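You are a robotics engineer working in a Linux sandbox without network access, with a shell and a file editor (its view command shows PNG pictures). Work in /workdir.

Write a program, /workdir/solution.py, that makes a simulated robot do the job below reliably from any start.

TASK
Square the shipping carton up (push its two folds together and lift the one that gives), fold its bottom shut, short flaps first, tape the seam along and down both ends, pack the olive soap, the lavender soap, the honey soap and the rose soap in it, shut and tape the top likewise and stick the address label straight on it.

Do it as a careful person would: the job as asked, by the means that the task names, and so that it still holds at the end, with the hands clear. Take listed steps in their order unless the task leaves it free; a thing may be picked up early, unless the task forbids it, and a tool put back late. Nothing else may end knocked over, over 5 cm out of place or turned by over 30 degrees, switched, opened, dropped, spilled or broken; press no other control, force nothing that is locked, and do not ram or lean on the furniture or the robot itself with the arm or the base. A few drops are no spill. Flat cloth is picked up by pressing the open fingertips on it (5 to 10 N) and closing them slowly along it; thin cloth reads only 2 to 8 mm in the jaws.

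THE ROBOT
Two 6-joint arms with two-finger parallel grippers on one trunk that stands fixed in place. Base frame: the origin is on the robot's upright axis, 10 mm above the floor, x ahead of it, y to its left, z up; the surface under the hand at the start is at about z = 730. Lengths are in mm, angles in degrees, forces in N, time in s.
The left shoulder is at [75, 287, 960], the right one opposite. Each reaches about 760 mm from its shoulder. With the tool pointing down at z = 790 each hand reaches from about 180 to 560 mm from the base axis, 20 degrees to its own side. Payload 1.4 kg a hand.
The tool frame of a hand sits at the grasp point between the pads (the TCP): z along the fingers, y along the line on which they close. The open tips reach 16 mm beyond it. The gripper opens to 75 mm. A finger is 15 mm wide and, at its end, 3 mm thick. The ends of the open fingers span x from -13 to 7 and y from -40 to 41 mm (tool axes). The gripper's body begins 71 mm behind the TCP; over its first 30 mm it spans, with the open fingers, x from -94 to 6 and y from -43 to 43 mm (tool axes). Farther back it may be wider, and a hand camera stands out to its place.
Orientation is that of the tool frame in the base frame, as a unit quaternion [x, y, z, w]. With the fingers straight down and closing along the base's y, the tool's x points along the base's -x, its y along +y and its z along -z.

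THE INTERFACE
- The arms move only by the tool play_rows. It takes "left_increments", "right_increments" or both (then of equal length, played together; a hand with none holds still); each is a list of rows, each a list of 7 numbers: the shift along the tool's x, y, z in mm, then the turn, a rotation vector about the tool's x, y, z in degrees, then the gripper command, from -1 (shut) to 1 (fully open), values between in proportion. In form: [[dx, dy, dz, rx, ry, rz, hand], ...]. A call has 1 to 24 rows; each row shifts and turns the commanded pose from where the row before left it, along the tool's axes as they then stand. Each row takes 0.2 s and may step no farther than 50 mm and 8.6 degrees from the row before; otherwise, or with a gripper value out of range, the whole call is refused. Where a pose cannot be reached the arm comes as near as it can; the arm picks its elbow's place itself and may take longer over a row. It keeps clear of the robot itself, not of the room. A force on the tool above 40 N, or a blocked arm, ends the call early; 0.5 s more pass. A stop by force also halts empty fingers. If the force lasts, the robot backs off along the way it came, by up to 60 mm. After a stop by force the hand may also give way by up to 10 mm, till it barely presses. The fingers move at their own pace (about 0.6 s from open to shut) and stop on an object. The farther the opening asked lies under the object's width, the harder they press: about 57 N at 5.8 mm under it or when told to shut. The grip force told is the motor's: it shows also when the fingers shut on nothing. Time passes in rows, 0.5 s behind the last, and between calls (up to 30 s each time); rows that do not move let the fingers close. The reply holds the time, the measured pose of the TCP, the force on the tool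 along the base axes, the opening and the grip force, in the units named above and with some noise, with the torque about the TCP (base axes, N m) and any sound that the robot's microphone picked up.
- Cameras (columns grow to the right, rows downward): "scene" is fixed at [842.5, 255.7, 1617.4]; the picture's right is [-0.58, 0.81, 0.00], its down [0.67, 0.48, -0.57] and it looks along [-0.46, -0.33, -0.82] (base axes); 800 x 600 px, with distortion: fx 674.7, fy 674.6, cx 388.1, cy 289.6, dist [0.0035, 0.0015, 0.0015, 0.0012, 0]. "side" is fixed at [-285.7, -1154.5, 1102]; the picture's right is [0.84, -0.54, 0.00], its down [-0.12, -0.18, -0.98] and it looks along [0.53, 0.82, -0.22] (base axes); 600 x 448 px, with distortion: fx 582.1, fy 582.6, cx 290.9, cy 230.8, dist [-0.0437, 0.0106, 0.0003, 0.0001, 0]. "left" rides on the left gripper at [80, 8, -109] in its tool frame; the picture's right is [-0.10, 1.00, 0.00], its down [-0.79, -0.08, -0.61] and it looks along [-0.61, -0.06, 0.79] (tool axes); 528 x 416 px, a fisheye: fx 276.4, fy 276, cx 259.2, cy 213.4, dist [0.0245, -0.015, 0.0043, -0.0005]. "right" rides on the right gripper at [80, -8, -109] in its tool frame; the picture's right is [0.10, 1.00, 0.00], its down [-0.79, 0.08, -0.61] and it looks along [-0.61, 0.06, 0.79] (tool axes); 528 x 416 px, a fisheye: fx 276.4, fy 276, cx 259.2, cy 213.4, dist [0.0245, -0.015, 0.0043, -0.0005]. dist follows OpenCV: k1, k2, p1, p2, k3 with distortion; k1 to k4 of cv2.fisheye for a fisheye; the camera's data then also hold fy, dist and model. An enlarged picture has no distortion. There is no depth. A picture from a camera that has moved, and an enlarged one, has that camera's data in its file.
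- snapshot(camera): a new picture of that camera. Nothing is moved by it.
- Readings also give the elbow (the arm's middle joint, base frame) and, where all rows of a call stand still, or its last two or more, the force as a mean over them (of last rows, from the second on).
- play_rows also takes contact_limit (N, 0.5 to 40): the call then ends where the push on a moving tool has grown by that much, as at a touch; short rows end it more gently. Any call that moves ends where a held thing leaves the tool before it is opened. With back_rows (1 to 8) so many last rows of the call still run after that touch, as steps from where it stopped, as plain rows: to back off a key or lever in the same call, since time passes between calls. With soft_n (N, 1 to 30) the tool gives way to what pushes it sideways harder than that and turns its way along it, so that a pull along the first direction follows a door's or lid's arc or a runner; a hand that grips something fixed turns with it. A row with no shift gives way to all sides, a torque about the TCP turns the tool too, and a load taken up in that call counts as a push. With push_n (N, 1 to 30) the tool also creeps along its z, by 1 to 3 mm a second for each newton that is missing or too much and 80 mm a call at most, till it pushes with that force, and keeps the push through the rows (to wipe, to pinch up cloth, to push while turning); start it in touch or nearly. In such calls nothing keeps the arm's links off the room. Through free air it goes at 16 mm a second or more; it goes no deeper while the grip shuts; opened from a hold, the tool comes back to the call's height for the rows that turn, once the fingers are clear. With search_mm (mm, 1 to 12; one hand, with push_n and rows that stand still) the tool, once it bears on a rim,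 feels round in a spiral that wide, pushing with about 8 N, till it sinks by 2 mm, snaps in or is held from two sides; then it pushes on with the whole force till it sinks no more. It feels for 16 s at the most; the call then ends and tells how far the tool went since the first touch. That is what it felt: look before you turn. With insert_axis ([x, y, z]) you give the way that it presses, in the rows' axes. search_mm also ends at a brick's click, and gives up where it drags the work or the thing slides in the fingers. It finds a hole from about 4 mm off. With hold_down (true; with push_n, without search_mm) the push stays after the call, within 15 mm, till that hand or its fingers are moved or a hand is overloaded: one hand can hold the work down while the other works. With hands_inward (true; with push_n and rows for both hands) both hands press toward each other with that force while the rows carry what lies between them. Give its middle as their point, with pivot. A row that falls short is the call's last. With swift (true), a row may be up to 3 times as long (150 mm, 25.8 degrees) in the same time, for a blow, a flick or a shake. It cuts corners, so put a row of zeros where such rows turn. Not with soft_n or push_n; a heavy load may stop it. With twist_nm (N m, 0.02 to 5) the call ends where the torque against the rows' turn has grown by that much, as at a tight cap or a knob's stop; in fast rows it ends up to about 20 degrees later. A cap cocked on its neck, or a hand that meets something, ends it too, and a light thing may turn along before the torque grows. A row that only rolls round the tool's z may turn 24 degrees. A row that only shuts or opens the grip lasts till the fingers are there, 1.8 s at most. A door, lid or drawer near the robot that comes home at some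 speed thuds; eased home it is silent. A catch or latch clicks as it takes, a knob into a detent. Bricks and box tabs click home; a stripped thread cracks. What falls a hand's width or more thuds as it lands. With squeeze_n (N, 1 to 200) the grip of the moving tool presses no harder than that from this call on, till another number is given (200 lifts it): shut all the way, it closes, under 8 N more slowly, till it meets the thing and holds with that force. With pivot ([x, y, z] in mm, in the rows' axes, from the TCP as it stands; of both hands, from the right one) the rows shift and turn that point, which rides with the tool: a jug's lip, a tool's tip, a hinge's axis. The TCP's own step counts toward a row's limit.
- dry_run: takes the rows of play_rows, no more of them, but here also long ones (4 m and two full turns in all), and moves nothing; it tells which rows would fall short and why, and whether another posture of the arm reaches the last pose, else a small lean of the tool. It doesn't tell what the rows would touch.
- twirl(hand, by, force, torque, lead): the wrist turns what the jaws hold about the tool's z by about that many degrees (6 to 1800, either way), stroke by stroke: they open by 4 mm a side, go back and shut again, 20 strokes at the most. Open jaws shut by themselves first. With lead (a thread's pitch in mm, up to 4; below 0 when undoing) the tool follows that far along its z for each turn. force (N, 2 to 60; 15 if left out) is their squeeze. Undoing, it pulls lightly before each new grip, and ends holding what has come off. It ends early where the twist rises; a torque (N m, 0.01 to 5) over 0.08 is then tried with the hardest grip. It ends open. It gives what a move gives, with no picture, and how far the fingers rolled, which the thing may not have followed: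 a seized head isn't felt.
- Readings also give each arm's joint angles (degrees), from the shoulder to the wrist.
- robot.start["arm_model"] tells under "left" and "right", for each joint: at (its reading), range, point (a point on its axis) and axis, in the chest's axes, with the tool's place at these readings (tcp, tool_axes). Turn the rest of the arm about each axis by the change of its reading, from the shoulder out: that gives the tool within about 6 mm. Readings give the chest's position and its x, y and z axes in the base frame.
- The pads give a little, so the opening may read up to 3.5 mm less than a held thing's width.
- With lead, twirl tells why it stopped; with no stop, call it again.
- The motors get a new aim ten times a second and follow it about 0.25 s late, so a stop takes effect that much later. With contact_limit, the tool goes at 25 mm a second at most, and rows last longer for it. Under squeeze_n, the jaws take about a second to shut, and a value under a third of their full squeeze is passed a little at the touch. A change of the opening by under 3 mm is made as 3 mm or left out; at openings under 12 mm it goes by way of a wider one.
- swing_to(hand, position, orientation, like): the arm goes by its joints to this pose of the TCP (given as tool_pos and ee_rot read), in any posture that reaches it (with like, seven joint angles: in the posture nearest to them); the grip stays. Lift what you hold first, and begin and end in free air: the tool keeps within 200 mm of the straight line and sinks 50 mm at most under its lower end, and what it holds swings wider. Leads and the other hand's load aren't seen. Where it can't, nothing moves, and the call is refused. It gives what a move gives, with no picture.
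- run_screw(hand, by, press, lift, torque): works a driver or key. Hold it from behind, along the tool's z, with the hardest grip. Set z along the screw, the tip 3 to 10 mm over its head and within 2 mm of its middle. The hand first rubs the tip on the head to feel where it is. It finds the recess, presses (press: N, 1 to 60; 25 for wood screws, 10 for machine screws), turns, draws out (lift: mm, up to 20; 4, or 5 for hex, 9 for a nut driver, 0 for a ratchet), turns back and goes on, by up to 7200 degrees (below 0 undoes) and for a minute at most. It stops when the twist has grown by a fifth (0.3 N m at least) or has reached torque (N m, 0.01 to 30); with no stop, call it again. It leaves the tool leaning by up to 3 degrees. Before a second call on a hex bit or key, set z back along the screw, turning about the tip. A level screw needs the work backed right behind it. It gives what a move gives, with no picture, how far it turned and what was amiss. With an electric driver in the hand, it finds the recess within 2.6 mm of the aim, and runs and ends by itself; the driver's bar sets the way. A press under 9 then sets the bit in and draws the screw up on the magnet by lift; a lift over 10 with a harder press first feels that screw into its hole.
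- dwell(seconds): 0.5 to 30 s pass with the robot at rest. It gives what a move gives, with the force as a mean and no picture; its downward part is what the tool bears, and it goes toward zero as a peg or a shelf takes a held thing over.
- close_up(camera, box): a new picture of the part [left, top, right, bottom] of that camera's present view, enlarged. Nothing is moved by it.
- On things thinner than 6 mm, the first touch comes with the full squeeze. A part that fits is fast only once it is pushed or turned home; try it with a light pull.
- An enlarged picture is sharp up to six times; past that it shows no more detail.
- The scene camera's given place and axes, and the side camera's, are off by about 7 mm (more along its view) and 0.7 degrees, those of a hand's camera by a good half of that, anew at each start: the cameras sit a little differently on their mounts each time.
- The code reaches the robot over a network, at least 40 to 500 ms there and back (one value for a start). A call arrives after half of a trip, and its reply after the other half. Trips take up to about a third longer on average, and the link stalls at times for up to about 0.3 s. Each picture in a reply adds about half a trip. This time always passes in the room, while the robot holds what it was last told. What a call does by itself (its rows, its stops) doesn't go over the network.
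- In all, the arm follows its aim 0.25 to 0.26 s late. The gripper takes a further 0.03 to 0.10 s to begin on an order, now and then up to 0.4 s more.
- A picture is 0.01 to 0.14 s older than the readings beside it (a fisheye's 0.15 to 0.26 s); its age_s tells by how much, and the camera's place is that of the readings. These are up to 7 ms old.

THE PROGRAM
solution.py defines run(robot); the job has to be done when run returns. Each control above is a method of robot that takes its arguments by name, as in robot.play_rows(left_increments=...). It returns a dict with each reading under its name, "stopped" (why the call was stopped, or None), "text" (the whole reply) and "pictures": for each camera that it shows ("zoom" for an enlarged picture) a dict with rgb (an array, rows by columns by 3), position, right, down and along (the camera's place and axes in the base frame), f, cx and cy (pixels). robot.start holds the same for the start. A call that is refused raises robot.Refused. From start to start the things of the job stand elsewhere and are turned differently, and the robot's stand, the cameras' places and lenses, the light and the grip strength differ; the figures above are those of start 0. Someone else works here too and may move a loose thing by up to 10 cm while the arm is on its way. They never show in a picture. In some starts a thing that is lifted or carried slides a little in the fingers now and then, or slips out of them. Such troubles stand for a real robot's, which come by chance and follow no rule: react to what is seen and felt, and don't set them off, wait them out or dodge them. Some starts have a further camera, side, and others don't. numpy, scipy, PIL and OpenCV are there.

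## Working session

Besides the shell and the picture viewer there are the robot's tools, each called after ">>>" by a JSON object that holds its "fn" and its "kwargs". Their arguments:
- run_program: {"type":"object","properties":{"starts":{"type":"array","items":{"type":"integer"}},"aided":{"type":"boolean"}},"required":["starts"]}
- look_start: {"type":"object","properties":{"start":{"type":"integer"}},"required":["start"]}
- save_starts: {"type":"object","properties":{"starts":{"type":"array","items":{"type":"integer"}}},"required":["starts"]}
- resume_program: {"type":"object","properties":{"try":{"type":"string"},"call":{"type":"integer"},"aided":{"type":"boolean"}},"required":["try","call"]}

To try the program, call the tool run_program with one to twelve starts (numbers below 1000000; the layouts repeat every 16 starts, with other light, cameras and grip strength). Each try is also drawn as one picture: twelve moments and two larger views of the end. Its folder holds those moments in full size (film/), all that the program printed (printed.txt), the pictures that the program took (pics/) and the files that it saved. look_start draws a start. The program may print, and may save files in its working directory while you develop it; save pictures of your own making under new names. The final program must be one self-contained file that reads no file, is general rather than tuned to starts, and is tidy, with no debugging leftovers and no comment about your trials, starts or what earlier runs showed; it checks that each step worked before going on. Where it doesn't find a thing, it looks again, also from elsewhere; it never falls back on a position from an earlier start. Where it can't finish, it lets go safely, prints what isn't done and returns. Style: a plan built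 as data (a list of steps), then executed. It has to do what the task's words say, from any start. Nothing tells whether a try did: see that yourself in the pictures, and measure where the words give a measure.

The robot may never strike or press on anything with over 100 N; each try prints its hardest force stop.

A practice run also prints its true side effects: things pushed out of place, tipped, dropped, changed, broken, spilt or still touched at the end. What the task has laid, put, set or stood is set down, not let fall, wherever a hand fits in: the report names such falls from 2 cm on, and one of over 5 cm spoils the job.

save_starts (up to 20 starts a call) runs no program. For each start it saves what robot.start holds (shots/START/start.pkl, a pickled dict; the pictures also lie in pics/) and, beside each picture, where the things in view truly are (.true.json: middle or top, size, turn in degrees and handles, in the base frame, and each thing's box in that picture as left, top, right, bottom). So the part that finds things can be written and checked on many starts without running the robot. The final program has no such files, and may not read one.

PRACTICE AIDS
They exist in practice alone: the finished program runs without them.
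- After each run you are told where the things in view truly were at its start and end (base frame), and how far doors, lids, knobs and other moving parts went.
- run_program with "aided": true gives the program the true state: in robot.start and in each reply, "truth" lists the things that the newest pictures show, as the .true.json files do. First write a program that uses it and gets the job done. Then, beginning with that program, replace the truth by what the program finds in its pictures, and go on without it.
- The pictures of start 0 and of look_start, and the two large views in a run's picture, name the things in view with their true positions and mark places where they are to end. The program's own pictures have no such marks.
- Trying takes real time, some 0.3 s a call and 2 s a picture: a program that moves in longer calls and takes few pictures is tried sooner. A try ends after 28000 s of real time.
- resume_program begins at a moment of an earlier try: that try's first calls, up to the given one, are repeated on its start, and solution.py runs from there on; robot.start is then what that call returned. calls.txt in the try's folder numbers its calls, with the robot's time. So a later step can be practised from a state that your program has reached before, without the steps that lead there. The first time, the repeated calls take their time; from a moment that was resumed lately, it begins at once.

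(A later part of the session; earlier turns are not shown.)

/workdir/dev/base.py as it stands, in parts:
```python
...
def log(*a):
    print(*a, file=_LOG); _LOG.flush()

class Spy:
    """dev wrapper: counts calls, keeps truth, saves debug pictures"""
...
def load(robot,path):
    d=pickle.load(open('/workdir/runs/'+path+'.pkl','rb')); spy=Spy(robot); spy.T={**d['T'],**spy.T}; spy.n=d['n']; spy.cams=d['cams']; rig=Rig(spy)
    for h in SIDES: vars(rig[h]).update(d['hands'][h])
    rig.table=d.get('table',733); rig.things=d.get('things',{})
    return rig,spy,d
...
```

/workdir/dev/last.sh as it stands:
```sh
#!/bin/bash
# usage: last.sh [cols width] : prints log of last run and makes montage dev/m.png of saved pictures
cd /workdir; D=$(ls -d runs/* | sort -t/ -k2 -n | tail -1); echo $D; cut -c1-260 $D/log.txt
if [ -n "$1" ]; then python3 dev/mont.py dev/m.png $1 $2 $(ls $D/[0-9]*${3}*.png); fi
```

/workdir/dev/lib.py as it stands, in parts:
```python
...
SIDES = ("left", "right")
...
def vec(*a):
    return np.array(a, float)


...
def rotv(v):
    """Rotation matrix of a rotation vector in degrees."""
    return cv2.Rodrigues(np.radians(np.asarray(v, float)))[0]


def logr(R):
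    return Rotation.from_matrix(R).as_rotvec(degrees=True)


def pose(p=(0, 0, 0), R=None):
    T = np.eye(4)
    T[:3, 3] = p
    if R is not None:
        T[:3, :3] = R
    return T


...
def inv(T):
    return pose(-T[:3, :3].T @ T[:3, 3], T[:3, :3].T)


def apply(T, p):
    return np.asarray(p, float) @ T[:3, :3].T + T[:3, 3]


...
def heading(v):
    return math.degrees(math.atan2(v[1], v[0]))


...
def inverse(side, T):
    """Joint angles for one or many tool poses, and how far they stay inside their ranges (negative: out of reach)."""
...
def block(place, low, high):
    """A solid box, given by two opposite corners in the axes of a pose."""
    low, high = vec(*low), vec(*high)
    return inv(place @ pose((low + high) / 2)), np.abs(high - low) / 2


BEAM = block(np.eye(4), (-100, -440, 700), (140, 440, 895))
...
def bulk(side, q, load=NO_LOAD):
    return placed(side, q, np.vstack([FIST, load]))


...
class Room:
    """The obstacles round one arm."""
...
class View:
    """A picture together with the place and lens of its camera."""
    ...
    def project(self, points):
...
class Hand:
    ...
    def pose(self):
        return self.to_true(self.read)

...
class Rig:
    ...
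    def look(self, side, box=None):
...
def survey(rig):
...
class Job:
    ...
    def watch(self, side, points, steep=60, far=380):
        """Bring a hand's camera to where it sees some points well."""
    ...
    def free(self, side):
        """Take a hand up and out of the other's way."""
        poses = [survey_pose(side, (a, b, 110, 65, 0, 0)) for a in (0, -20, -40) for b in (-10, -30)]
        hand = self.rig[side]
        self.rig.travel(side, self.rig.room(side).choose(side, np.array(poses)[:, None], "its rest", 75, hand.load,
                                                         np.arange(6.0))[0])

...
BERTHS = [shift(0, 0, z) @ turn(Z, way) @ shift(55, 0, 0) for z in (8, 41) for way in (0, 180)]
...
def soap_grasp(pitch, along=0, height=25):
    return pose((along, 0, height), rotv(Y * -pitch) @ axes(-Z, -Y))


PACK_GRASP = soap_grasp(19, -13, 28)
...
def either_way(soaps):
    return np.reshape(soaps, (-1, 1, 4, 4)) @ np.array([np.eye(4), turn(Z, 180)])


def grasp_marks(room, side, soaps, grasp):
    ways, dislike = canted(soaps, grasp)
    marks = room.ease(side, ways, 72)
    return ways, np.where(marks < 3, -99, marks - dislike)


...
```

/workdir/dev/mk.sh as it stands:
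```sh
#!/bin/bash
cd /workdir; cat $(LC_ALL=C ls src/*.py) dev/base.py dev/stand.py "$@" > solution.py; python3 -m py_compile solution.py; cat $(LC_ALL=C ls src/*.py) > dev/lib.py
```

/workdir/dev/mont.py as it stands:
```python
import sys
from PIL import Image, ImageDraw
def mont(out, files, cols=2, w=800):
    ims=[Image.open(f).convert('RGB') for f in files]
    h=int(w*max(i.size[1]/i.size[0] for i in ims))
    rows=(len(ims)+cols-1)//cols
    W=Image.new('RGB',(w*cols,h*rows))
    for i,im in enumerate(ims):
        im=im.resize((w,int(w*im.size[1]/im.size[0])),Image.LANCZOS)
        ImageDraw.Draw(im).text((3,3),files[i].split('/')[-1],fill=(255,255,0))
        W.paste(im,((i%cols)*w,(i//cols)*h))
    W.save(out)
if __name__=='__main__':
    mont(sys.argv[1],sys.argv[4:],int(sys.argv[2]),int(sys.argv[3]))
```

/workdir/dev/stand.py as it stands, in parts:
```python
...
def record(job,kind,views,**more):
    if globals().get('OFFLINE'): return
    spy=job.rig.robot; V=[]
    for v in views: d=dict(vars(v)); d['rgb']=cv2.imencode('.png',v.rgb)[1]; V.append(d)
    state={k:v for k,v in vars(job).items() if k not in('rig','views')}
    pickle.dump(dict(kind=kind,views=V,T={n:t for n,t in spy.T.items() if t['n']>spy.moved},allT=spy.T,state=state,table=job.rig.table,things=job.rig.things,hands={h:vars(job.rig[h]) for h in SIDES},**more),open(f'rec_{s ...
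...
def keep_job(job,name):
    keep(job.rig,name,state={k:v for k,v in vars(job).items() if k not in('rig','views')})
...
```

```bash
cd /workdir && dev/last.sh 4 400
```

```text
runs/045_start7
  [395] box 436,-148 -51 moved 6,10 flaps 0,1,1,1
  soap olive moved 0,0 0 tilt 0
  [407] the right forearm leant on something, up to 13 N
[407] leave |r 477,-172,779 e12,11,5 5d F-3,-1,4 M27,-26,9 w53.6
  T  497,-96,781 -51.0 86 W 88 92 b 90,90,90,90 t ?,0,1,1
  [409] the right forearm leant on something, up to 14 N
  [410] the right forearm leant on something, up to 13 N
  [415] box 436,-148 -52 moved 0,1 flaps 0,-1,1,1
  in box 61,24,24 12 0
  soap lavender moved 0,0 0 tilt 0
  shift lavender left 45 325,150 -10 0,0,-100
[426] leave |l 325,150,761 e1,0,0 1d F-2,1,0 M1,6,3 w52.9
  T  495,-98,781 -52.0 90 W 88 92 b 90,?,?,? t 1,0,-1,1
  soap lavender moved 5,6 1 tilt 0
  [441] the right forearm leant on something, up to 7 N
  [442] the right forearm leant on something, up to 21 N
[442] leave |r 432,-108,777 e24,5,4 7d F-3,0,8 M8,-84,-29 w53.3
  T  502,-93,780 -52.0 81 W 88 92 b 90,90,90,90 t 1,?,7,1
  [444] the right forearm leant on something, up to 21 N
  [445] the right forearm leant on something, up to 19 N
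  [450] box 438,-146 -52 moved -1,3 flaps 0,-1,1,1
  in box -52,22,24 -2 0
  soap honey moved 0,0 0 tilt 0
  shift honey left 44 325,75 -30 43,-25,-87
[462] leave |l 326,75,761 e-2,3,-1 1d F0,-1,0 M4,5,2 w52.9
  T  497,-96,781 -52.0 90 W 88 92 b 90,?,90,90 t 1,0,-1,1
  soap honey moved 1,7 2 tilt 0
[477] leave |r 463,-179,804 e-4,1,-4 1d F0,0,0 M-2,5,1 w52.9
  T  497,-96,781 -52.0 90 W ? 92 b 90,90,90,90 t ?,0,-1,1
  [485] box 438,-146 -52 moved 0,0 flaps 0,-1,1,1
  in box 52,12,57 1 0
  soap rose moved 0,0 0 tilt 0
  shift rose left 43 325,125 -10 0,0,-100
```

View /workdir/dev/m.png

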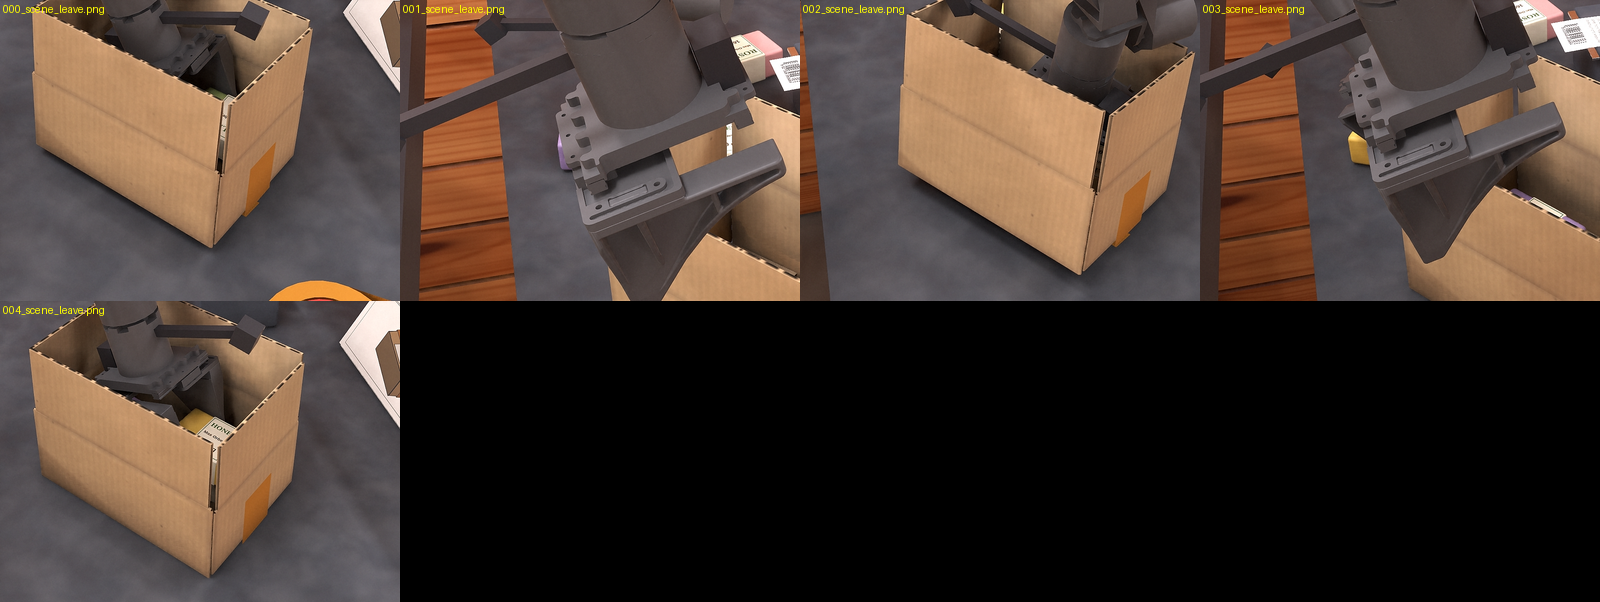

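```bash
cd /workdir && tail -3 runs/045_start7/calls.txt | cut -c1-300; ls runs/045_start7/film | tail -4; python3 - <<'E'
import sys; sys.path.insert(0,'/workdir/dev')
from u import *
d=pickle.load(open(sorted(glob.glob('/workdir/runs/045_start7/rec*soap.pkl'))[-1],'rb'))
S=d['true']; sol=[BEAM]+[s for n,o in d['things'].items() if n!='rose' for s in o]
w,m=grasp_marks(Room(733,sol),'left',either_way(S),soap_grasp(0)); print(m, list(d['things']))
B=pose((436,-148,733),rotv(Z*-51))
for k in range(2):
    T=B@BERTHS[k]@PACK_GRASP; q=inverse('right',T)[0]; p,r=bulk('right',q); print(q, apply(inv(B),p[-4:]))
E
python3 dev/mont.py dev/m.png 2 800 $(ls runs/045_start7/film/*.png | tail -2)
```

```text
491 866.5 s play_rows
492 868.3 s play_rows
493 871.2 s play_rows
08_791s.png
09_833s.png
10_851s.png
11_871s.png
[ 20.1   9.2  18.8  -0.2  16.3 -99.  -99.  -99.  -99.  -99. ] ['label feeder', 'carton', 'gun', 'rose']
[  29.5   43.   102.2   31.5  -18.7 -100. ] [[-84.    0.8 252.8]
 [-24.8  -9.1 252.8]
 [-43.6  61.1 182.4]
 [-43.8  59.7 206.4]]
[15.1 51.1 86.6 50.3 17.3 64.8] [[ 30.5  21.5 252.2]
 [ 85.3  -2.8 252.2]
 [ 78.7  56.1 170.3]
 [ 80.   59.2 194.1]]
```

View /workdir/dev/m.png

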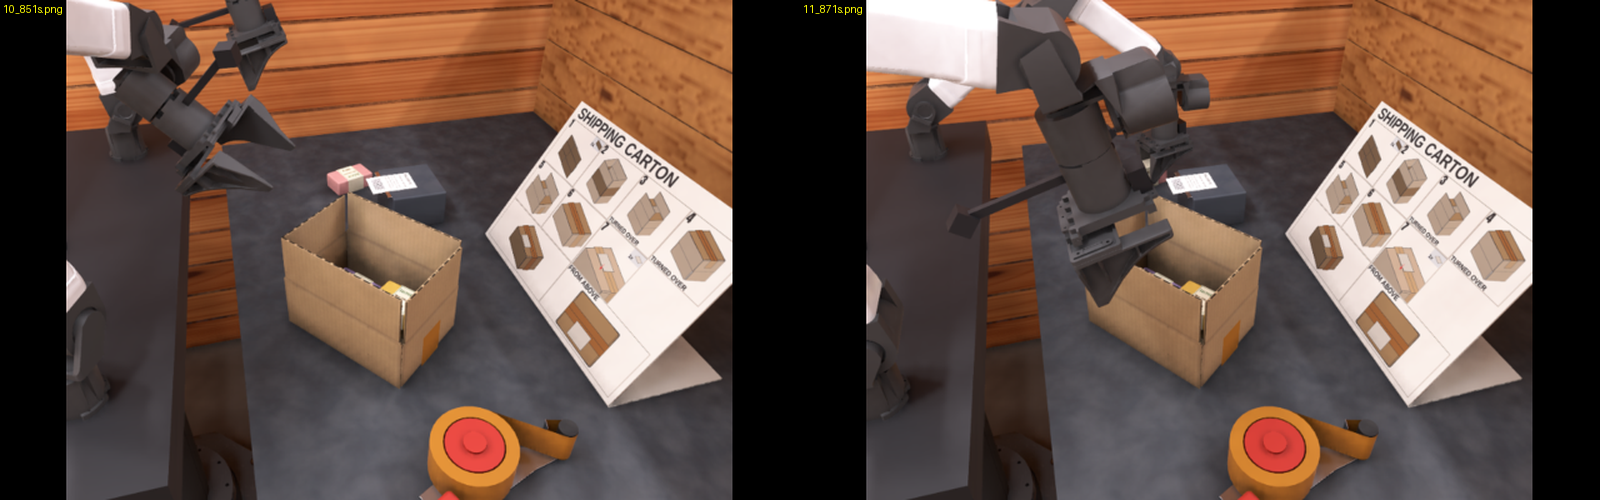

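```bash
cd /workdir && cat >> dev/u.py <<'E'
def rec(path):
    d=pickle.load(open(path,'rb')); V=[]
    for e in d['views']:
        v=View.__new__(View); vars(v).update(e); v.rgb=cv2.imdecode(e['rgb'],1); V.append(v)
    d['views']=V; return d
def wire(im,v,P,col=(0,255,0),k=1,closed=True):
    P=np.asarray(P,float); Q=np.concatenate([np.linspace(a,b,8) for a,b in zip(P,np.roll(P,-1,0) if closed else P[1:])])
    cv2.polylines(im,[(((v.project(Q)+.5)*k-.5)*16).astype(np.int32)],False,col,1,cv2.LINE_AA,4)
def big(v,k=2): return cv2.resize(v.rgb[...,::-1],None,fx=k,fy=k,interpolation=cv2.INTER_CUBIC)
def mont(ims,cols,w=None,path='/workdir/dev/m.png'):
    if w: ims=[cv2.resize(i,(w,int(i.shape[0]*w/i.shape[1])),interpolation=cv2.INTER_AREA) for i in ims]
    H=max(i.shape[0] for i in ims); W=max(i.shape[1] for i in ims); o=np.zeros((H*-(-len(ims)//cols),W*cols,3),np.uint8)
    for k,i in enumerate(ims): o[k//cols*H:k//cols*H+i.shape[0],k%cols*W:k%cols*W+i.shape[1]]=i if i.ndim==3 else i[...,None]
    cv2.imwrite(path,o)
E
python3 - <<'E'
import sys; sys.path.insert(0,'/workdir/dev')
from u import *
F=sorted(glob.glob('/workdir/runs/045_start7/rec*soap.pkl')); ims=[]
for f in (F[-1],F[-2]):
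    d=rec(f); v=d['views'][0]; im=big(v,3); h=d['hands'][v.side]
    wire(im,v,apply(d['true'],[(-44,-26.5,33),(44,-26.5,33),(44,26.5,33),(-44,26.5,33)]),k=3)
    for T,c in ((v.place@inv(h['mount']@h['mount_error']),(0,255,255)),(v.place@inv(h['mount']),(0,0,255))):
        for s in (-1,1): wire(im,v,apply(T,[(6,s*37.5,-40),(6,s*37.5,16),(-6,s*37.5,16),(-19,s*37.5,0)]),c,3,False)
    ims.append(im[250:950,380:1180]); print(v.side,h['offsets'],h['mount_error'][:3,3],logr(h['mount_error'][:3,:3]))
mont(ims,2)
E
```

```text
left [-1.4 -1.1 -0.7 -0.6  0.2 -0.7] [ 1.9  3.6 -1.2] [-0.1  0.1 -0.1]
right [-1.3 -1.2 -0.1  2.5 -0.1  1.2] [-0.5 -0.2  4.3] [-0.3  0.4  0.4]
```

View /workdir/dev/m.png

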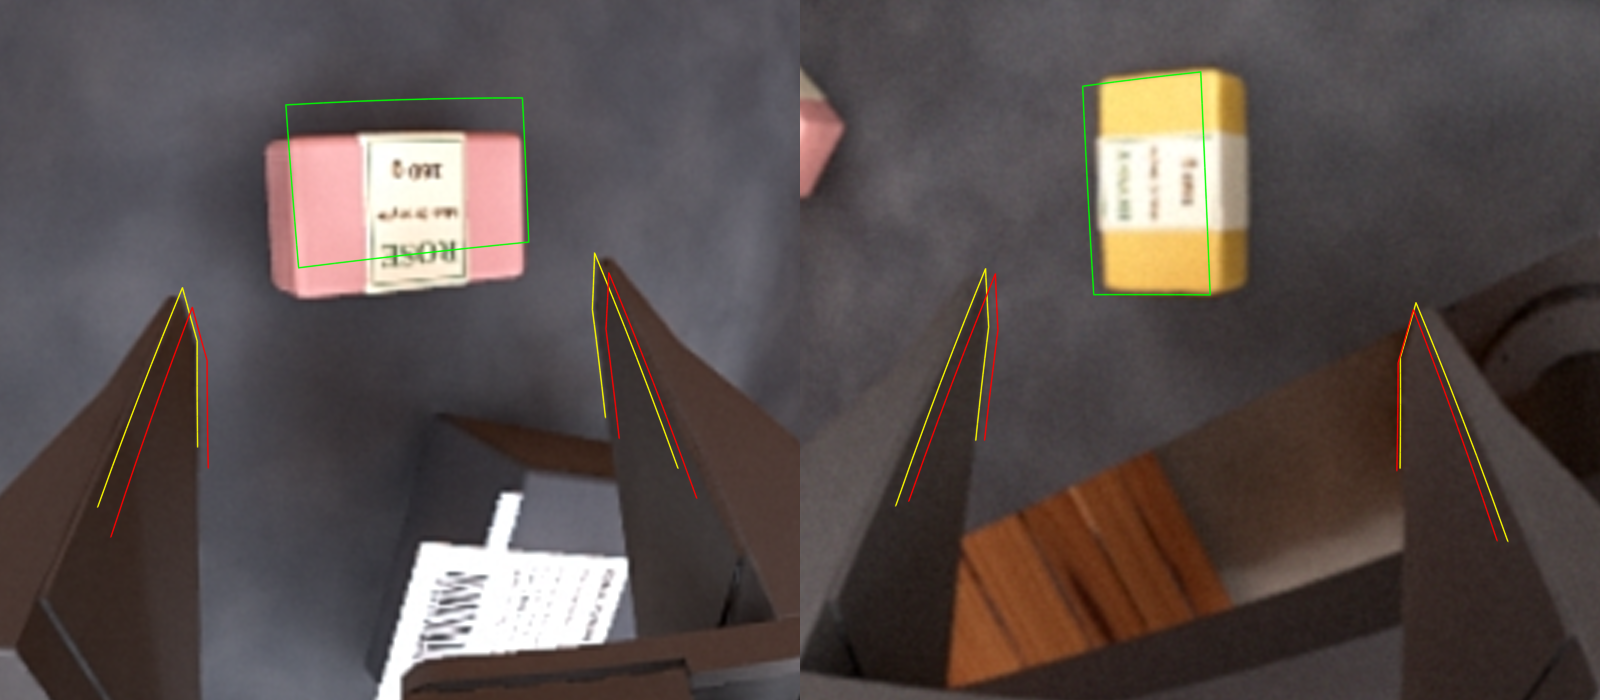

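```bash
cd /workdir
cat > dev/exp.py <<'E'
def run(robot):
    spy=Spy(robot); job=Job(spy); rig=job.rig
    views,res=survey(rig); rig.table=res[0]; log(res,spy.T['olive soap']['foot_top_z'])
    for n,t in spy.T.items():
        if 'leaflet' in n or 'feeder' in n or 'gun' in n or 'soap' in n:
            s=vec(*t['size'])/2; rig.things[n]=[block(pose(t['centre'],rotv(Z*t['yaw'])),-s,s)]
    rig.things['walls']=[block(np.eye(4),(0,520,0),(900,900,2000)),block(np.eye(4),(0,-700,0),(900,-900,2000))]
    spy.moved=-1; record(job,'survey',views); keep_job(job,'cal'); more=[]
    C=spy.T['front wall']['centre']
    for n,steep,far in (('olive soap',66,300),('front wall',42,350),('rose soap',54,220),('honey soap',78,260),('address label',42,250),('front wall',66,420),('lavender soap',30,300)):
        for side in SIDES:
            try: job.watch(side,np.array([spy.T[n]['centre']]),steep,far); more.append(rig.look(side)); job.free(side)
            except Trouble as e: log(n,e)
    spy.moved=-1; record(job,'more',more)
E
dev/mk.sh dev/exp.py; python3 - <<'E'
import json,glob,sys; sys.path.insert(0,'/workdir/dev')
from u import *
for i in range(16):
    T={}
    for f in glob.glob(f'/workdir/shots/{i}/pics/*.true.json'):
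        for t in json.load(open(f)): T[t['name']]=t
    P=lambda n:pose(T[n]['centre'],rotv(Z*T[n]['yaw']))
    try: D=inv(P('address label'))@P('label feeder'); print(i,D[:3,3],round(heading(D[:3,0])),T['address label']['yaw'],end=' | ')
    except KeyError: pass
E
```

```text
Traceback (most recent call last):
  File "<stdin>", line 6, in <module>
TypeError: string indices must be integers, not 'str'
```

>>> {"fn": "run_program", "kwargs": {"starts": [0,5,9,14,29,34], "aided": true}}

```text
start 0: the program ran to its end; ended at 164 s after 107 calls; force stops 0; side effects: none; picture: runs/046_start0/film.png
truly, at the start (base frame, mm): shipping carton middle [339.0, -184.0, 732.0], turned -44.0 degrees; olive soap middle [295.0, 46.0, 747.0], turned -157.0 degrees; shipping carton inside top [312.0, -213.0, 809.0], turned -44.0 degrees; lavender soap middle [471.0, 208.0, 747.0], turned -164.0 degrees; honey soap middle [444.0, 40.0, 747.0], turned -55.0 degrees; rose soap middle [320.0, 248.0, 747.0], turned 90.0 degrees; address label middle [560.0, 27.0, 805.0], turned -119.0 degrees; shipping carton left wall middle [314.0, -160.0, 738.0], turned to 2.0 degrees (shut 90.0, open 0.0); shipping carton left top flap middle [369.0, -102.0, 738.0], turned to 0.0 degrees (shut 90.0, open 0.0); shipping carton left bottom flap middle [258.0, -217.0, 738.0], turned to 0.0 degrees (shut 90.0, open 0.0); shipping carton front top flap middle [397.0, -124.0, 732.0], turned to 0.0 degrees (shut 90.0, open 0.0); shipping carton front bottom flap middle [281.0, -245.0, 732.0], turned to 0.0 degrees (shut 90.0, open 0.0); shipping carton back wall middle [447.0, -289.0, 741.0], turned to 178.0 degrees (shut 90.0, open 0.0); shipping carton back top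 flap middle [505.0, -228.0, 741.0], turned to 0.0 degrees (shut 90.0, open 0.0); shipping carton back bottom flap middle [389.0, -349.0, 741.0], turned to 0.0 degrees (shut 90.0, open 0.0); shipping carton right top flap middle [528.0, -255.0, 734.0], turned to -0.0 degrees (shut 90.0, open 0.0)
truly, at the end (base frame, mm): shipping carton middle [339.0, -184.0, 732.0], turned -44.0 degrees; olive soap middle [295.0, 46.0, 747.0], turned -157.0 degrees; shipping carton inside top [312.0, -213.0, 809.0], turned -44.0 degrees; lavender soap middle [471.0, 208.0, 747.0], turned -164.0 degrees; honey soap middle [444.0, 40.0, 747.0], turned -55.0 degrees; rose soap middle [320.0, 248.0, 747.0], turned 90.0 degrees; address label middle [560.0, 27.0, 805.0], turned -119.0 degrees; shipping carton back bottom flap middle [389.0, -349.0, 741.0], turned to 0.0 degrees (shut 90.0, open 0.0); shipping carton front bottom flap middle [281.0, -245.0, 732.0], turned to 0.0 degrees (shut 90.0, open 0.0); shipping carton left bottom flap middle [258.0, -217.0, 738.0], turned to 0.0 degrees (shut 90.0, open 0.0); shipping carton back wall middle [447.0, -289.0, 741.0], turned to 178.0 degrees (shut 90.0, open 0.0); shipping carton right bottom flap middle [417.0, -370.0, 734.0], turned to -0.0 degrees (shut 90.0, open 0.0); shipping carton left wall middle [314.0, -160.0, 738.0], turned to 2.0 degrees (shut 90.0, open 0.0); shipping carton back top flap middle [505.0, -228.0, 741.0], turned to 0.0 degrees (shut 90.0, open 0.0); shipping carton front top flap middle [397.0, -124.0, 732.0], turned to 0.0 degrees (shut 90.0, open 0.0); shipping carton left top flap middle [369.0, -102.0, 738.0], turned to 0.0 degrees (shut 90.0, open 0.0)
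truly, parts that move: shipping carton left wall turns from 90 (shut) to 0 (open) degrees: 2 at the start, 2 to 2 on the way, 2 at the end; shipping carton left top flap turns from 90 (shut) to 0 (open) degrees: 0 at the start, 0 to 0 on the way, 0 at the end; shipping carton left bottom flap turns from 90 (shut) to 0 (open) degrees: 0 at the start, 0 to 0 on the way, 0 at the end; shipping carton front top flap turns from 90 (shut) to 0 (open) degrees: 0 at the start, 0 to 0 on the way, 0 at the end; shipping carton front bottom flap turns from 90 (shut) to 0 (open) degrees: 0 at the start, 0 to 0 on the way, 0 at the end; shipping carton back wall turns from 90 (shut) to 0 (open) degrees: 178 at the start, 178 to 178 on the way, 178 at the end; shipping carton back top flap turns from 90 (shut) to 0 (open) degrees: 0 at the start, 0 to 0 on the way, 0 at the end; shipping carton back bottom flap turns from 90 (shut) to 0 (open) degrees: 0 at the start, 0 to 0 on the way, 0 at the end

start 5: the program ran to its end; ended at 194 s after 107 calls; force stops 0; side effects: none; picture: runs/046_start5/film.png
truly, at the start (base frame, mm): shipping carton middle [401.0, -272.0, 752.0], turned -91.0 degrees; olive soap middle [611.0, -16.0, 766.0], turned 19.0 degrees; shipping carton inside top [361.0, -271.0, 828.0], turned -91.0 degrees; lavender soap middle [478.0, 59.0, 766.0], turned -28.0 degrees; honey soap middle [386.0, 126.0, 766.0], turned -104.0 degrees; rose soap middle [430.0, -64.0, 766.0], turned -99.0 degrees; address label middle [609.0, -186.0, 825.0], turned -88.0 degrees; shipping carton left bottom flap middle [322.0, -235.0, 758.0], turned to 0.0 degrees (shut 90.0, open 0.0); shipping carton front bottom flap middle [317.0, -270.0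, 752.0], turned to 0.0 degrees (shut 90.0, open 0.0); shipping carton left wall middle [402.0, -237.0, 758.0], turned to 2.0 degrees (shut 90.0, open 0.0); shipping carton back bottom flap middle [314.0, -420.0, 761.0], turned to 0.0 degrees (shut 90.0, open 0.0); shipping carton left top flap middle [482.0, -239.0, 758.0], turned to 0.0 degrees (shut 90.0, open 0.0); shipping carton back wall middle [397.0, -422.0, 761.0], turned to 178.0 degrees (shut 90.0, open 0.0); shipping carton front top flap middle [485.0, -274.0, 752.0], turned to 0.0 degrees (shut 90.0, open 0.0); shipping carton right bottom flap middle [317.0, -455.0, 754.0], turned to -0.0 degrees (shut 90.0, open 0.0); shipping carton right wall middle [397.0, -457.0, 754.0], turned to 2.0 degrees (shut 90.0, open 0.0)
truly, at the end (base frame, mm): olive soap middle [611.0, -16.0, 766.0], turned 19.0 degrees; shipping carton inside top [361.0, -271.0, 828.0], turned -91.0 degrees; lavender soap middle [478.0, 59.0, 766.0], turned -28.0 degrees; honey soap middle [386.0, 126.0, 766.0], turned -104.0 degrees; rose soap middle [430.0, -64.0, 766.0], turned -99.0 degrees; address label middle [609.0, -186.0, 825.0], turned -88.0 degrees; shipping carton left bottom flap middle [322.0, -235.0, 758.0], turned to 0.0 degrees (shut 90.0, open 0.0); shipping carton front bottom flap middle [317.0, -270.0, 752.0], turned to 0.0 degrees (shut 90.0, open 0.0); shipping carton left wall middle [402.0, -237.0, 758.0], turned to 2.0 degrees (shut 90.0, open 0.0); shipping carton back bottom flap middle [314.0, -420.0, 761.0], turned to 0.0 degrees (shut 90.0, open 0.0); shipping carton back wall middle [397.0, -422.0, 761.0], turned to 178.0 degrees (shut 90.0, open 0.0); shipping carton right bottom flap middle [317.0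, -455.0, 754.0], turned to -0.0 degrees (shut 90.0, open 0.0); shipping carton left top flap middle [482.0, -239.0, 758.0], turned to 0.0 degrees (shut 90.0, open 0.0); shipping carton front top flap middle [485.0, -274.0, 752.0], turned to 0.0 degrees (shut 90.0, open 0.0); shipping carton right wall middle [397.0, -457.0, 754.0], turned to 2.0 degrees (shut 90.0, open 0.0); shipping carton back top flap middle [481.0, -424.0, 761.0], turned to 0.0 degrees (shut 90.0, open 0.0)
truly, parts that move: shipping carton left bottom flap turns from 90 (shut) to 0 (open) degrees: 0 at the start, 0 to 0 on the way, 0 at the end; shipping carton front bottom flap turns from 90 (shut) to 0 (open) degrees: 0 at the start, 0 to 0 on the way, 0 at the end; shipping carton left wall turns from 90 (shut) to 0 (open) degrees: 2 at the start, 2 to 2 on the way, 2 at the end; shipping carton back bottom flap turns from 90 (shut) to 0 (open) degrees: 0 at the start, 0 to 0 on the way, 0 at the end; shipping carton left top flap turns from 90 (shut) to 0 (open) degrees: 0 at the start, 0 to 0 on the way, 0 at the end; shipping carton back wall turns from 90 (shut) to 0 (open) degrees: 178 at the start, 178 to 178 on the way, 178 at the end; shipping carton front top flap turns from 90 (shut) to 0 (open) degrees: 0 at the start, 0 to 0 on the way, 0 at the end; shipping carton right bottom flap turns from 90 (shut) to 0 (open) degrees: -0 at the start, -0 to -0 on the way, -0 at the end

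start 9: the program ran to its end; ended at 147 s after 107 calls; force stops 0; side effects: none; picture: runs/046_start9/film.png
truly, at the start (base frame, mm): olive soap middle [471.0, 233.0, 764.0], turned -67.0 degrees; shipping carton inside top [427.0, 37.0, 826.0], turned -77.0 degrees; lavender soap middle [287.0, 339.0, 764.0], turned -73.0 degrees; honey soap middle [432.0, 400.0, 764.0], turned 10.0 degrees; rose soap middle [332.0, 203.0, 764.0], turned -107.0 degrees; address label middle [553.0, 299.0, 823.0], turned -77.0 degrees; shipping carton front bottom flap middle [384.0, 27.0, 750.0], turned to 0.0 degrees (shut 90.0, open 0.0); shipping carton left bottom flap middle [380.0, 62.0, 756.0], turned to 0.0 degrees (shut 90.0, open 0.0); shipping carton back bottom flap middle [419.0, -119.0, 759.0], turned to 0.0 degrees (shut 90.0, open 0.0); shipping carton left wall middle [458.0, 81.0, 756.0], turned to 2.0 degrees (shut 90.0, open 0.0); shipping carton right bottom flap middle [431.0, -152.0, 752.0], turned to -0.0 degrees (shut 90.0, open 0.0); shipping carton back wall middle [501.0, -99.0, 759.0], turned to 178.0 degrees (shut 90.0, open 0.0); shipping carton right wall middle [509.0, -134.0, 752.0], turned to 2.0 degrees (shut 90.0, open 0.0); shipping carton left top flap middle [536.0, 99.0, 756.0], turned to 0.0 degrees (shut 90.0, open 0.0); shipping carton front top flap middle [548.0, 66.0, 750.0], turned to 0.0 degrees (shut 90.0, open 0.0); shipping carton back top flap middle [582.0, -80.0, 759.0], turned to 0.0 degrees (shut 90.0, open 0.0)
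truly, at the end (base frame, mm): shipping carton middle [466.0, 47.0, 750.0], turned -77.0 degrees; olive soap middle [471.0, 233.0, 764.0], turned -67.0 degrees; shipping carton inside top [427.0, 37.0, 826.0], turned -77.0 degrees; lavender soap middle [287.0, 339.0, 764.0], turned -73.0 degrees; honey soap middle [432.0, 400.0, 764.0], turned 10.0 degrees; rose soap middle [332.0, 203.0, 764.0], turned -107.0 degrees; address label middle [553.0, 299.0, 823.0], turned -77.0 degrees; shipping carton right bottom flap middle [431.0, -152.0, 752.0], turned to -0.0 degrees (shut 90.0, open 0.0); shipping carton back bottom flap middle [419.0, -119.0, 759.0], turned to 0.0 degrees (shut 90.0, open 0.0); shipping carton left bottom flap middle [380.0, 62.0, 756.0], turned to 0.0 degrees (shut 90.0, open 0.0); label feeder middle [590.0, 308.0, 785.0], turned -77.0 degrees; shipping carton left wall middle [458.0, 81.0, 756.0], turned to 2.0 degrees (shut 90.0, open 0.0); shipping carton right wall middle [509.0, -134.0, 752.0], turned to 2.0 degrees (shut 90.0, open 0.0); shipping carton back wall middle [501.0, -99.0, 759.0], turned to 178.0 degrees (shut 90.0, open 0.0); shipping carton front bottom flap middle [384.0, 27.0, 750.0], turned to 0.0 degrees (shut 90.0, open 0.0); shipping carton left top flap middle [536.0, 99.0, 756.0], turned to 0.0 degrees (shut 90.0, open 0.0)
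truly, parts that move: shipping carton front bottom flap turns from 90 (shut) to 0 (open) degrees: 0 at the start, 0 to 0 on the way, 0 at the end; shipping carton left bottom flap turns from 90 (shut) to 0 (open) degrees: 0 at the start, 0 to 0 on the way, 0 at the end; shipping carton back bottom flap turns from 90 (shut) to 0 (open) degrees: 0 at the start, 0 to 0 on the way, 0 at the end; shipping carton left wall turns from 90 (shut) to 0 (open) degrees: 2 at the start, 2 to 2 on the way, 2 at the end; shipping carton right bottom flap turns from 90 (shut) to 0 (open) degrees: -0 at the start, -0 to -0 on the way, -0 at the end; shipping carton back wall turns from 90 (shut) to 0 (open) degrees: 178 at the start, 178 to 178 on the way, 178 at the end; shipping carton right wall turns from 90 (shut) to 0 (open) degrees: 2 at the start, 2 to 2 on the way, 2 at the end; shipping carton left top flap turns from 90 (shut) to 0 (open) degrees: 0 at the start, 0 to 0 on the way, 0 at the end

start 14: the program ran to its end; ended at 170 s after 107 calls; force stops 0; side effects: none; picture: runs/046_start14/film.png
truly, at the start (base frame, mm): shipping carton middle [264.0, -144.0, 751.0], turned -117.0 degrees; olive soap middle [309.0, 34.0, 766.0], turned 154.0 degrees; shipping carton inside top [229.0, -126.0, 828.0], turned -117.0 degrees; lavender soap middle [445.0, 166.0, 766.0], turned -27.0 degrees; honey soap middle [448.0, -31.0, 766.0], turned -17.0 degrees; rose soap middle [511.0, 50.0, 766.0], turned -135.0 degrees; address label middle [611.0, 55.0, 824.0], turned -121.0 degrees; shipping carton left wall middle [280.0, -113.0, 757.0], turned to 2.0 degrees (shut 90.0, open 0.0); shipping carton left top flap middle [352.0, -150.0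, 757.0], turned to 0.0 degrees (shut 90.0, open 0.0); shipping carton front top flap middle [339.0, -183.0, 751.0], turned to 0.0 degrees (shut 90.0, open 0.0); shipping carton left bottom flap middle [209.0, -77.0, 757.0], turned to 0.0 degrees (shut 90.0, open 0.0); shipping carton front bottom flap middle [190.0, -106.0, 751.0], turned to 0.0 degrees (shut 90.0, open 0.0); shipping carton back wall middle [196.0, -278.0, 760.0], turned to 178.0 degrees (shut 90.0, open 0.0); shipping carton back top flap middle [271.0, -316.0, 760.0], turned to 0.0 degrees (shut 90.0, open 0.0); shipping carton back bottom flap middle [121.0, -239.0, 760.0], turned to 0.0 degrees (shut 90.0, open 0.0); shipping carton right top flap middle [251.0, -345.0, 753.0], turned to -0.0 degrees (shut 90.0, open 0.0)
truly, at the end (base frame, mm): shipping carton middle [264.0, -144.0, 751.0], turned -117.0 degrees; olive soap middle [309.0, 34.0, 766.0], turned 154.0 degrees; shipping carton inside top [229.0, -126.0, 828.0], turned -117.0 degrees; lavender soap middle [445.0, 166.0, 766.0], turned -27.0 degrees; honey soap middle [448.0, -31.0, 766.0], turned -17.0 degrees; rose soap middle [511.0, 50.0, 766.0], turned -135.0 degrees; address label middle [611.0, 55.0, 824.0], turned -121.0 degrees; shipping carton back top flap middle [271.0, -316.0, 760.0], turned to 0.0 degrees (shut 90.0, open 0.0); shipping carton right top flap middle [251.0, -345.0, 753.0], turned to -0.0 degrees (shut 90.0, open 0.0); shipping carton back wall middle [196.0, -278.0, 760.0], turned to 178.0 degrees (shut 90.0, open 0.0); shipping carton front top flap middle [339.0, -183.0, 751.0], turned to 0.0 degrees (shut 90.0, open 0.0); shipping carton left top flap middle [352.0, -150.0, 757.0], turned to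 0.0 degrees (shut 90.0, open 0.0); shipping carton left wall middle [280.0, -113.0, 757.0], turned to 2.0 degrees (shut 90.0, open 0.0); shipping carton back bottom flap middle [121.0, -239.0, 760.0], turned to 0.0 degrees (shut 90.0, open 0.0); red tape gun middle [244.0, -503.0, 778.0], turned -22.0 degrees; shipping carton front bottom flap middle [190.0, -106.0, 751.0], turned to 0.0 degrees (shut 90.0, open 0.0)
truly, parts that move: shipping carton left wall turns from 90 (shut) to 0 (open) degrees: 2 at the start, 2 to 2 on the way, 2 at the end; shipping carton left top flap turns from 90 (shut) to 0 (open) degrees: 0 at the start, 0 to 0 on the way, 0 at the end; shipping carton front top flap turns from 90 (shut) to 0 (open) degrees: 0 at the start, 0 to 0 on the way, 0 at the end; shipping carton left bottom flap turns from 90 (shut) to 0 (open) degrees: 0 at the start, 0 to 0 on the way, 0 at the end; shipping carton front bottom flap turns from 90 (shut) to 0 (open) degrees: 0 at the start, 0 to 0 on the way, 0 at the end; shipping carton back wall turns from 90 (shut) to 0 (open) degrees: 178 at the start, 178 to 178 on the way, 178 at the end; shipping carton back top flap turns from 90 (shut) to 0 (open) degrees: 0 at the start, 0 to 0 on the way, 0 at the end; shipping carton back bottom flap turns from 90 (shut) to 0 (open) degrees: 0 at the start, 0 to 0 on the way, 0 at the end

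start 29: the program ran to its end; ended at 183 s after 107 calls; force stops 0; side effects: none; picture: runs/046_start29/film.png
truly, at the start (base frame, mm): shipping carton middle [392.0, -241.0, 734.0], turned -9.0 degrees; olive soap middle [334.0, -3.0, 748.0], turned -22.0 degrees; shipping carton inside top [386.0, -280.0, 810.0], turned -9.0 degrees; lavender soap middle [289.0, 152.0, 748.0], turned -20.0 degrees; honey soap middle [448.0, -3.0, 748.0], turned -97.0 degrees; rose soap middle [529.0, 157.0, 748.0], turned 97.0 degrees; address label middle [555.0, -39.0, 807.0], turned -71.0 degrees; shipping carton left top flap middle [370.0, -157.0, 740.0], turned to 0.0 degrees (shut 90.0, open 0.0); shipping carton left wall middle [358.0, -236.0, 740.0], turned to 2.0 degrees (shut 90.0, open 0.0); shipping carton front top flap middle [406.0, -159.0, 734.0], turned to 0.0 degrees (shut 90.0, open 0.0); shipping carton left bottom flap middle [345.0, -315.0, 740.0], turned to 0.0 degrees (shut 90.0, open 0.0); shipping carton front bottom flap middle [379.0, -324.0, 734.0], turned to 0.0 degrees (shut 90.0, open 0.0); shipping carton back top flap middle [554.0, -182.0, 743.0], turned to 0.0 degrees (shut 90.0, open 0.0); shipping carton back wall middle [540.0, -265.0, 743.0], turned to 178.0 degrees (shut 90.0, open 0.0); shipping carton right top flap middle [588.0, -192.0, 736.0], turned to -0.0 degrees (shut 90.0, open 0.0); label feeder middle [591.0, -27.0, 769.0], turned -71.0 degrees
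truly, at the end (base frame, mm): shipping carton middle [392.0, -241.0, 734.0], turned -9.0 degrees; olive soap middle [334.0, -3.0, 748.0], turned -22.0 degrees; shipping carton inside top [386.0, -280.0, 810.0], turned -9.0 degrees; lavender soap middle [289.0, 152.0, 748.0], turned -20.0 degrees; honey soap middle [448.0, -3.0, 748.0], turned -97.0 degrees; rose soap middle [529.0, 157.0, 748.0], turned 97.0 degrees; address label middle [555.0, -39.0, 807.0], turned -71.0 degrees; shipping carton left bottom flap middle [345.0, -315.0, 740.0], turned to 0.0 degrees (shut 90.0, open 0.0); shipping carton left wall middle [358.0, -236.0, 740.0], turned to 2.0 degrees (shut 90.0, open 0.0); shipping carton front bottom flap middle [379.0, -324.0, 734.0], turned to 0.0 degrees (shut 90.0, open 0.0); shipping carton left top flap middle [370.0, -157.0, 740.0], turned to 0.0 degrees (shut 90.0, open 0.0); shipping carton front top flap middle [406.0, -159.0, 734.0], turned to 0.0 degrees (shut 90.0, open 0.0); shipping carton back bottom flap middle [527.0, -348.0, 743.0], turned to 0.0 degrees (shut 90.0, open 0.0); shipping carton back wall middle [540.0, -265.0, 743.0], turned to 178.0 degrees (shut 90.0, open 0.0); shipping carton right bottom flap middle [562.0, -350.0, 736.0], turned to -0.0 degrees (shut 90.0, open 0.0); shipping carton back top flap middle [554.0, -182.0, 743.0], turned to 0.0 degrees (shut 90.0, open 0.0)
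truly, parts that move: shipping carton left top flap turns from 90 (shut) to 0 (open) degrees: 0 at the start, 0 to 0 on the way, 0 at the end; shipping carton left wall turns from 90 (shut) to 0 (open) degrees: 2 at the start, 2 to 2 on the way, 2 at the end; shipping carton front top flap turns from 90 (shut) to 0 (open) degrees: 0 at the start, 0 to 0 on the way, 0 at the end; shipping carton left bottom flap turns from 90 (shut) to 0 (open) degrees: 0 at the start, 0 to 0 on the way, 0 at the end; shipping carton front bottom flap turns from 90 (shut) to 0 (open) degrees: 0 at the start, 0 to 0 on the way, 0 at the end; shipping carton back top flap turns from 90 (shut) to 0 (open) degrees: 0 at the start, 0 to 0 on the way, 0 at the end; shipping carton back wall turns from 90 (shut) to 0 (open) degrees: 178 at the start, 178 to 178 on the way, 178 at the end; shipping carton right top flap turns from 90 (shut) to 0 (open) degrees: -0 at the start, -0 to -0 on the way, -0 at the end

start 34: the program ran to its end; ended at 197 s after 107 calls; force stops 0; side effects: none; picture: runs/046_start34/film.png
truly, at the start (base frame, mm): shipping carton middle [495.0, -113.0, 742.0], turned -82.0 degrees; olive soap middle [378.0, 62.0, 757.0], turned 11.0 degrees; shipping carton inside top [456.0, -119.0, 819.0], turned -82.0 degrees; lavender soap middle [336.0, 229.0, 757.0], turned -124.0 degrees; honey soap middle [502.0, 80.0, 757.0], turned 4.0 degrees; rose soap middle [489.0, 169.0, 757.0], turned 10.0 degrees; address label middle [604.0, 130.0, 815.0], turned -82.0 degrees; shipping carton left bottom flap middle [411.0, -90.0, 749.0], turned to 0.0 degrees (shut 90.0, open 0.0); shipping carton front bottom flap middle [412.0, -125.0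, 742.0], turned to 0.0 degrees (shut 90.0, open 0.0); shipping carton left wall middle [490.0, -78.0, 749.0], turned to 2.0 degrees (shut 90.0, open 0.0); shipping carton back bottom flap middle [434.0, -274.0, 751.0], turned to 0.0 degrees (shut 90.0, open 0.0); shipping carton right bottom flap middle [443.0, -308.0, 745.0], turned to -0.0 degrees (shut 90.0, open 0.0); shipping carton left top flap middle [569.0, -67.0, 749.0], turned to 0.0 degrees (shut 90.0, open 0.0); shipping carton back wall middle [517.0, -261.0, 751.0], turned to 178.0 degrees (shut 90.0, open 0.0); shipping carton front top flap middle [578.0, -101.0, 742.0], turned to 0.0 degrees (shut 90.0, open 0.0); shipping carton right wall middle [522.0, -296.0, 745.0], turned to 2.0 degrees (shut 90.0, open 0.0)
truly, at the end (base frame, mm): olive soap middle [378.0, 62.0, 757.0], turned 11.0 degrees; shipping carton inside top [456.0, -119.0, 819.0], turned -82.0 degrees; lavender soap middle [336.0, 229.0, 757.0], turned -124.0 degrees; honey soap middle [502.0, 80.0, 757.0], turned 4.0 degrees; rose soap middle [489.0, 169.0, 757.0], turned 10.0 degrees; address label middle [604.0, 130.0, 815.0], turned -82.0 degrees; shipping carton back bottom flap middle [434.0, -274.0, 751.0], turned to 0.0 degrees (shut 90.0, open 0.0); shipping carton right bottom flap middle [443.0, -308.0, 745.0], turned to -0.0 degrees (shut 90.0, open 0.0); shipping carton front bottom flap middle [412.0, -125.0, 742.0], turned to 0.0 degrees (shut 90.0, open 0.0); shipping carton back wall middle [517.0, -261.0, 751.0], turned to 178.0 degrees (shut 90.0, open 0.0); shipping carton right wall middle [522.0, -296.0, 745.0], turned to 2.0 degrees (shut 90.0, open 0.0); shipping carton left bottom flap middle [411.0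, -90.0, 749.0], turned to 0.0 degrees (shut 90.0, open 0.0); shipping carton left wall middle [490.0, -78.0, 749.0], turned to 2.0 degrees (shut 90.0, open 0.0); shipping carton back top flap middle [600.0, -249.0, 751.0], turned to 0.0 degrees (shut 90.0, open 0.0); shipping carton right top flap middle [601.0, -284.0, 745.0], turned to -0.0 degrees (shut 90.0, open 0.0); shipping carton front top flap middle [578.0, -101.0, 742.0], turned to 0.0 degrees (shut 90.0, open 0.0)
truly, parts that move: shipping carton left bottom flap turns from 90 (shut) to 0 (open) degrees: 0 at the start, 0 to 0 on the way, 0 at the end; shipping carton front bottom flap turns from 90 (shut) to 0 (open) degrees: 0 at the start, 0 to 0 on the way, 0 at the end; shipping carton left wall turns from 90 (shut) to 0 (open) degrees: 2 at the start, 2 to 2 on the way, 2 at the end; shipping carton back bottom flap turns from 90 (shut) to 0 (open) degrees: 0 at the start, 0 to 0 on the way, 0 at the end; shipping carton right bottom flap turns from 90 (shut) to 0 (open) degrees: -0 at the start, -0 to -0 on the way, -0 at the end; shipping carton left top flap turns from 90 (shut) to 0 (open) degrees: 0 at the start, 0 to 0 on the way, 0 at the end; shipping carton back wall turns from 90 (shut) to 0 (open) degrees: 178 at the start, 178 to 178 on the way, 178 at the end; shipping carton front top flap turns from 90 (shut) to 0 (open) degrees: 0 at the start, 0 to 0 on the way, 0 at the end
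```

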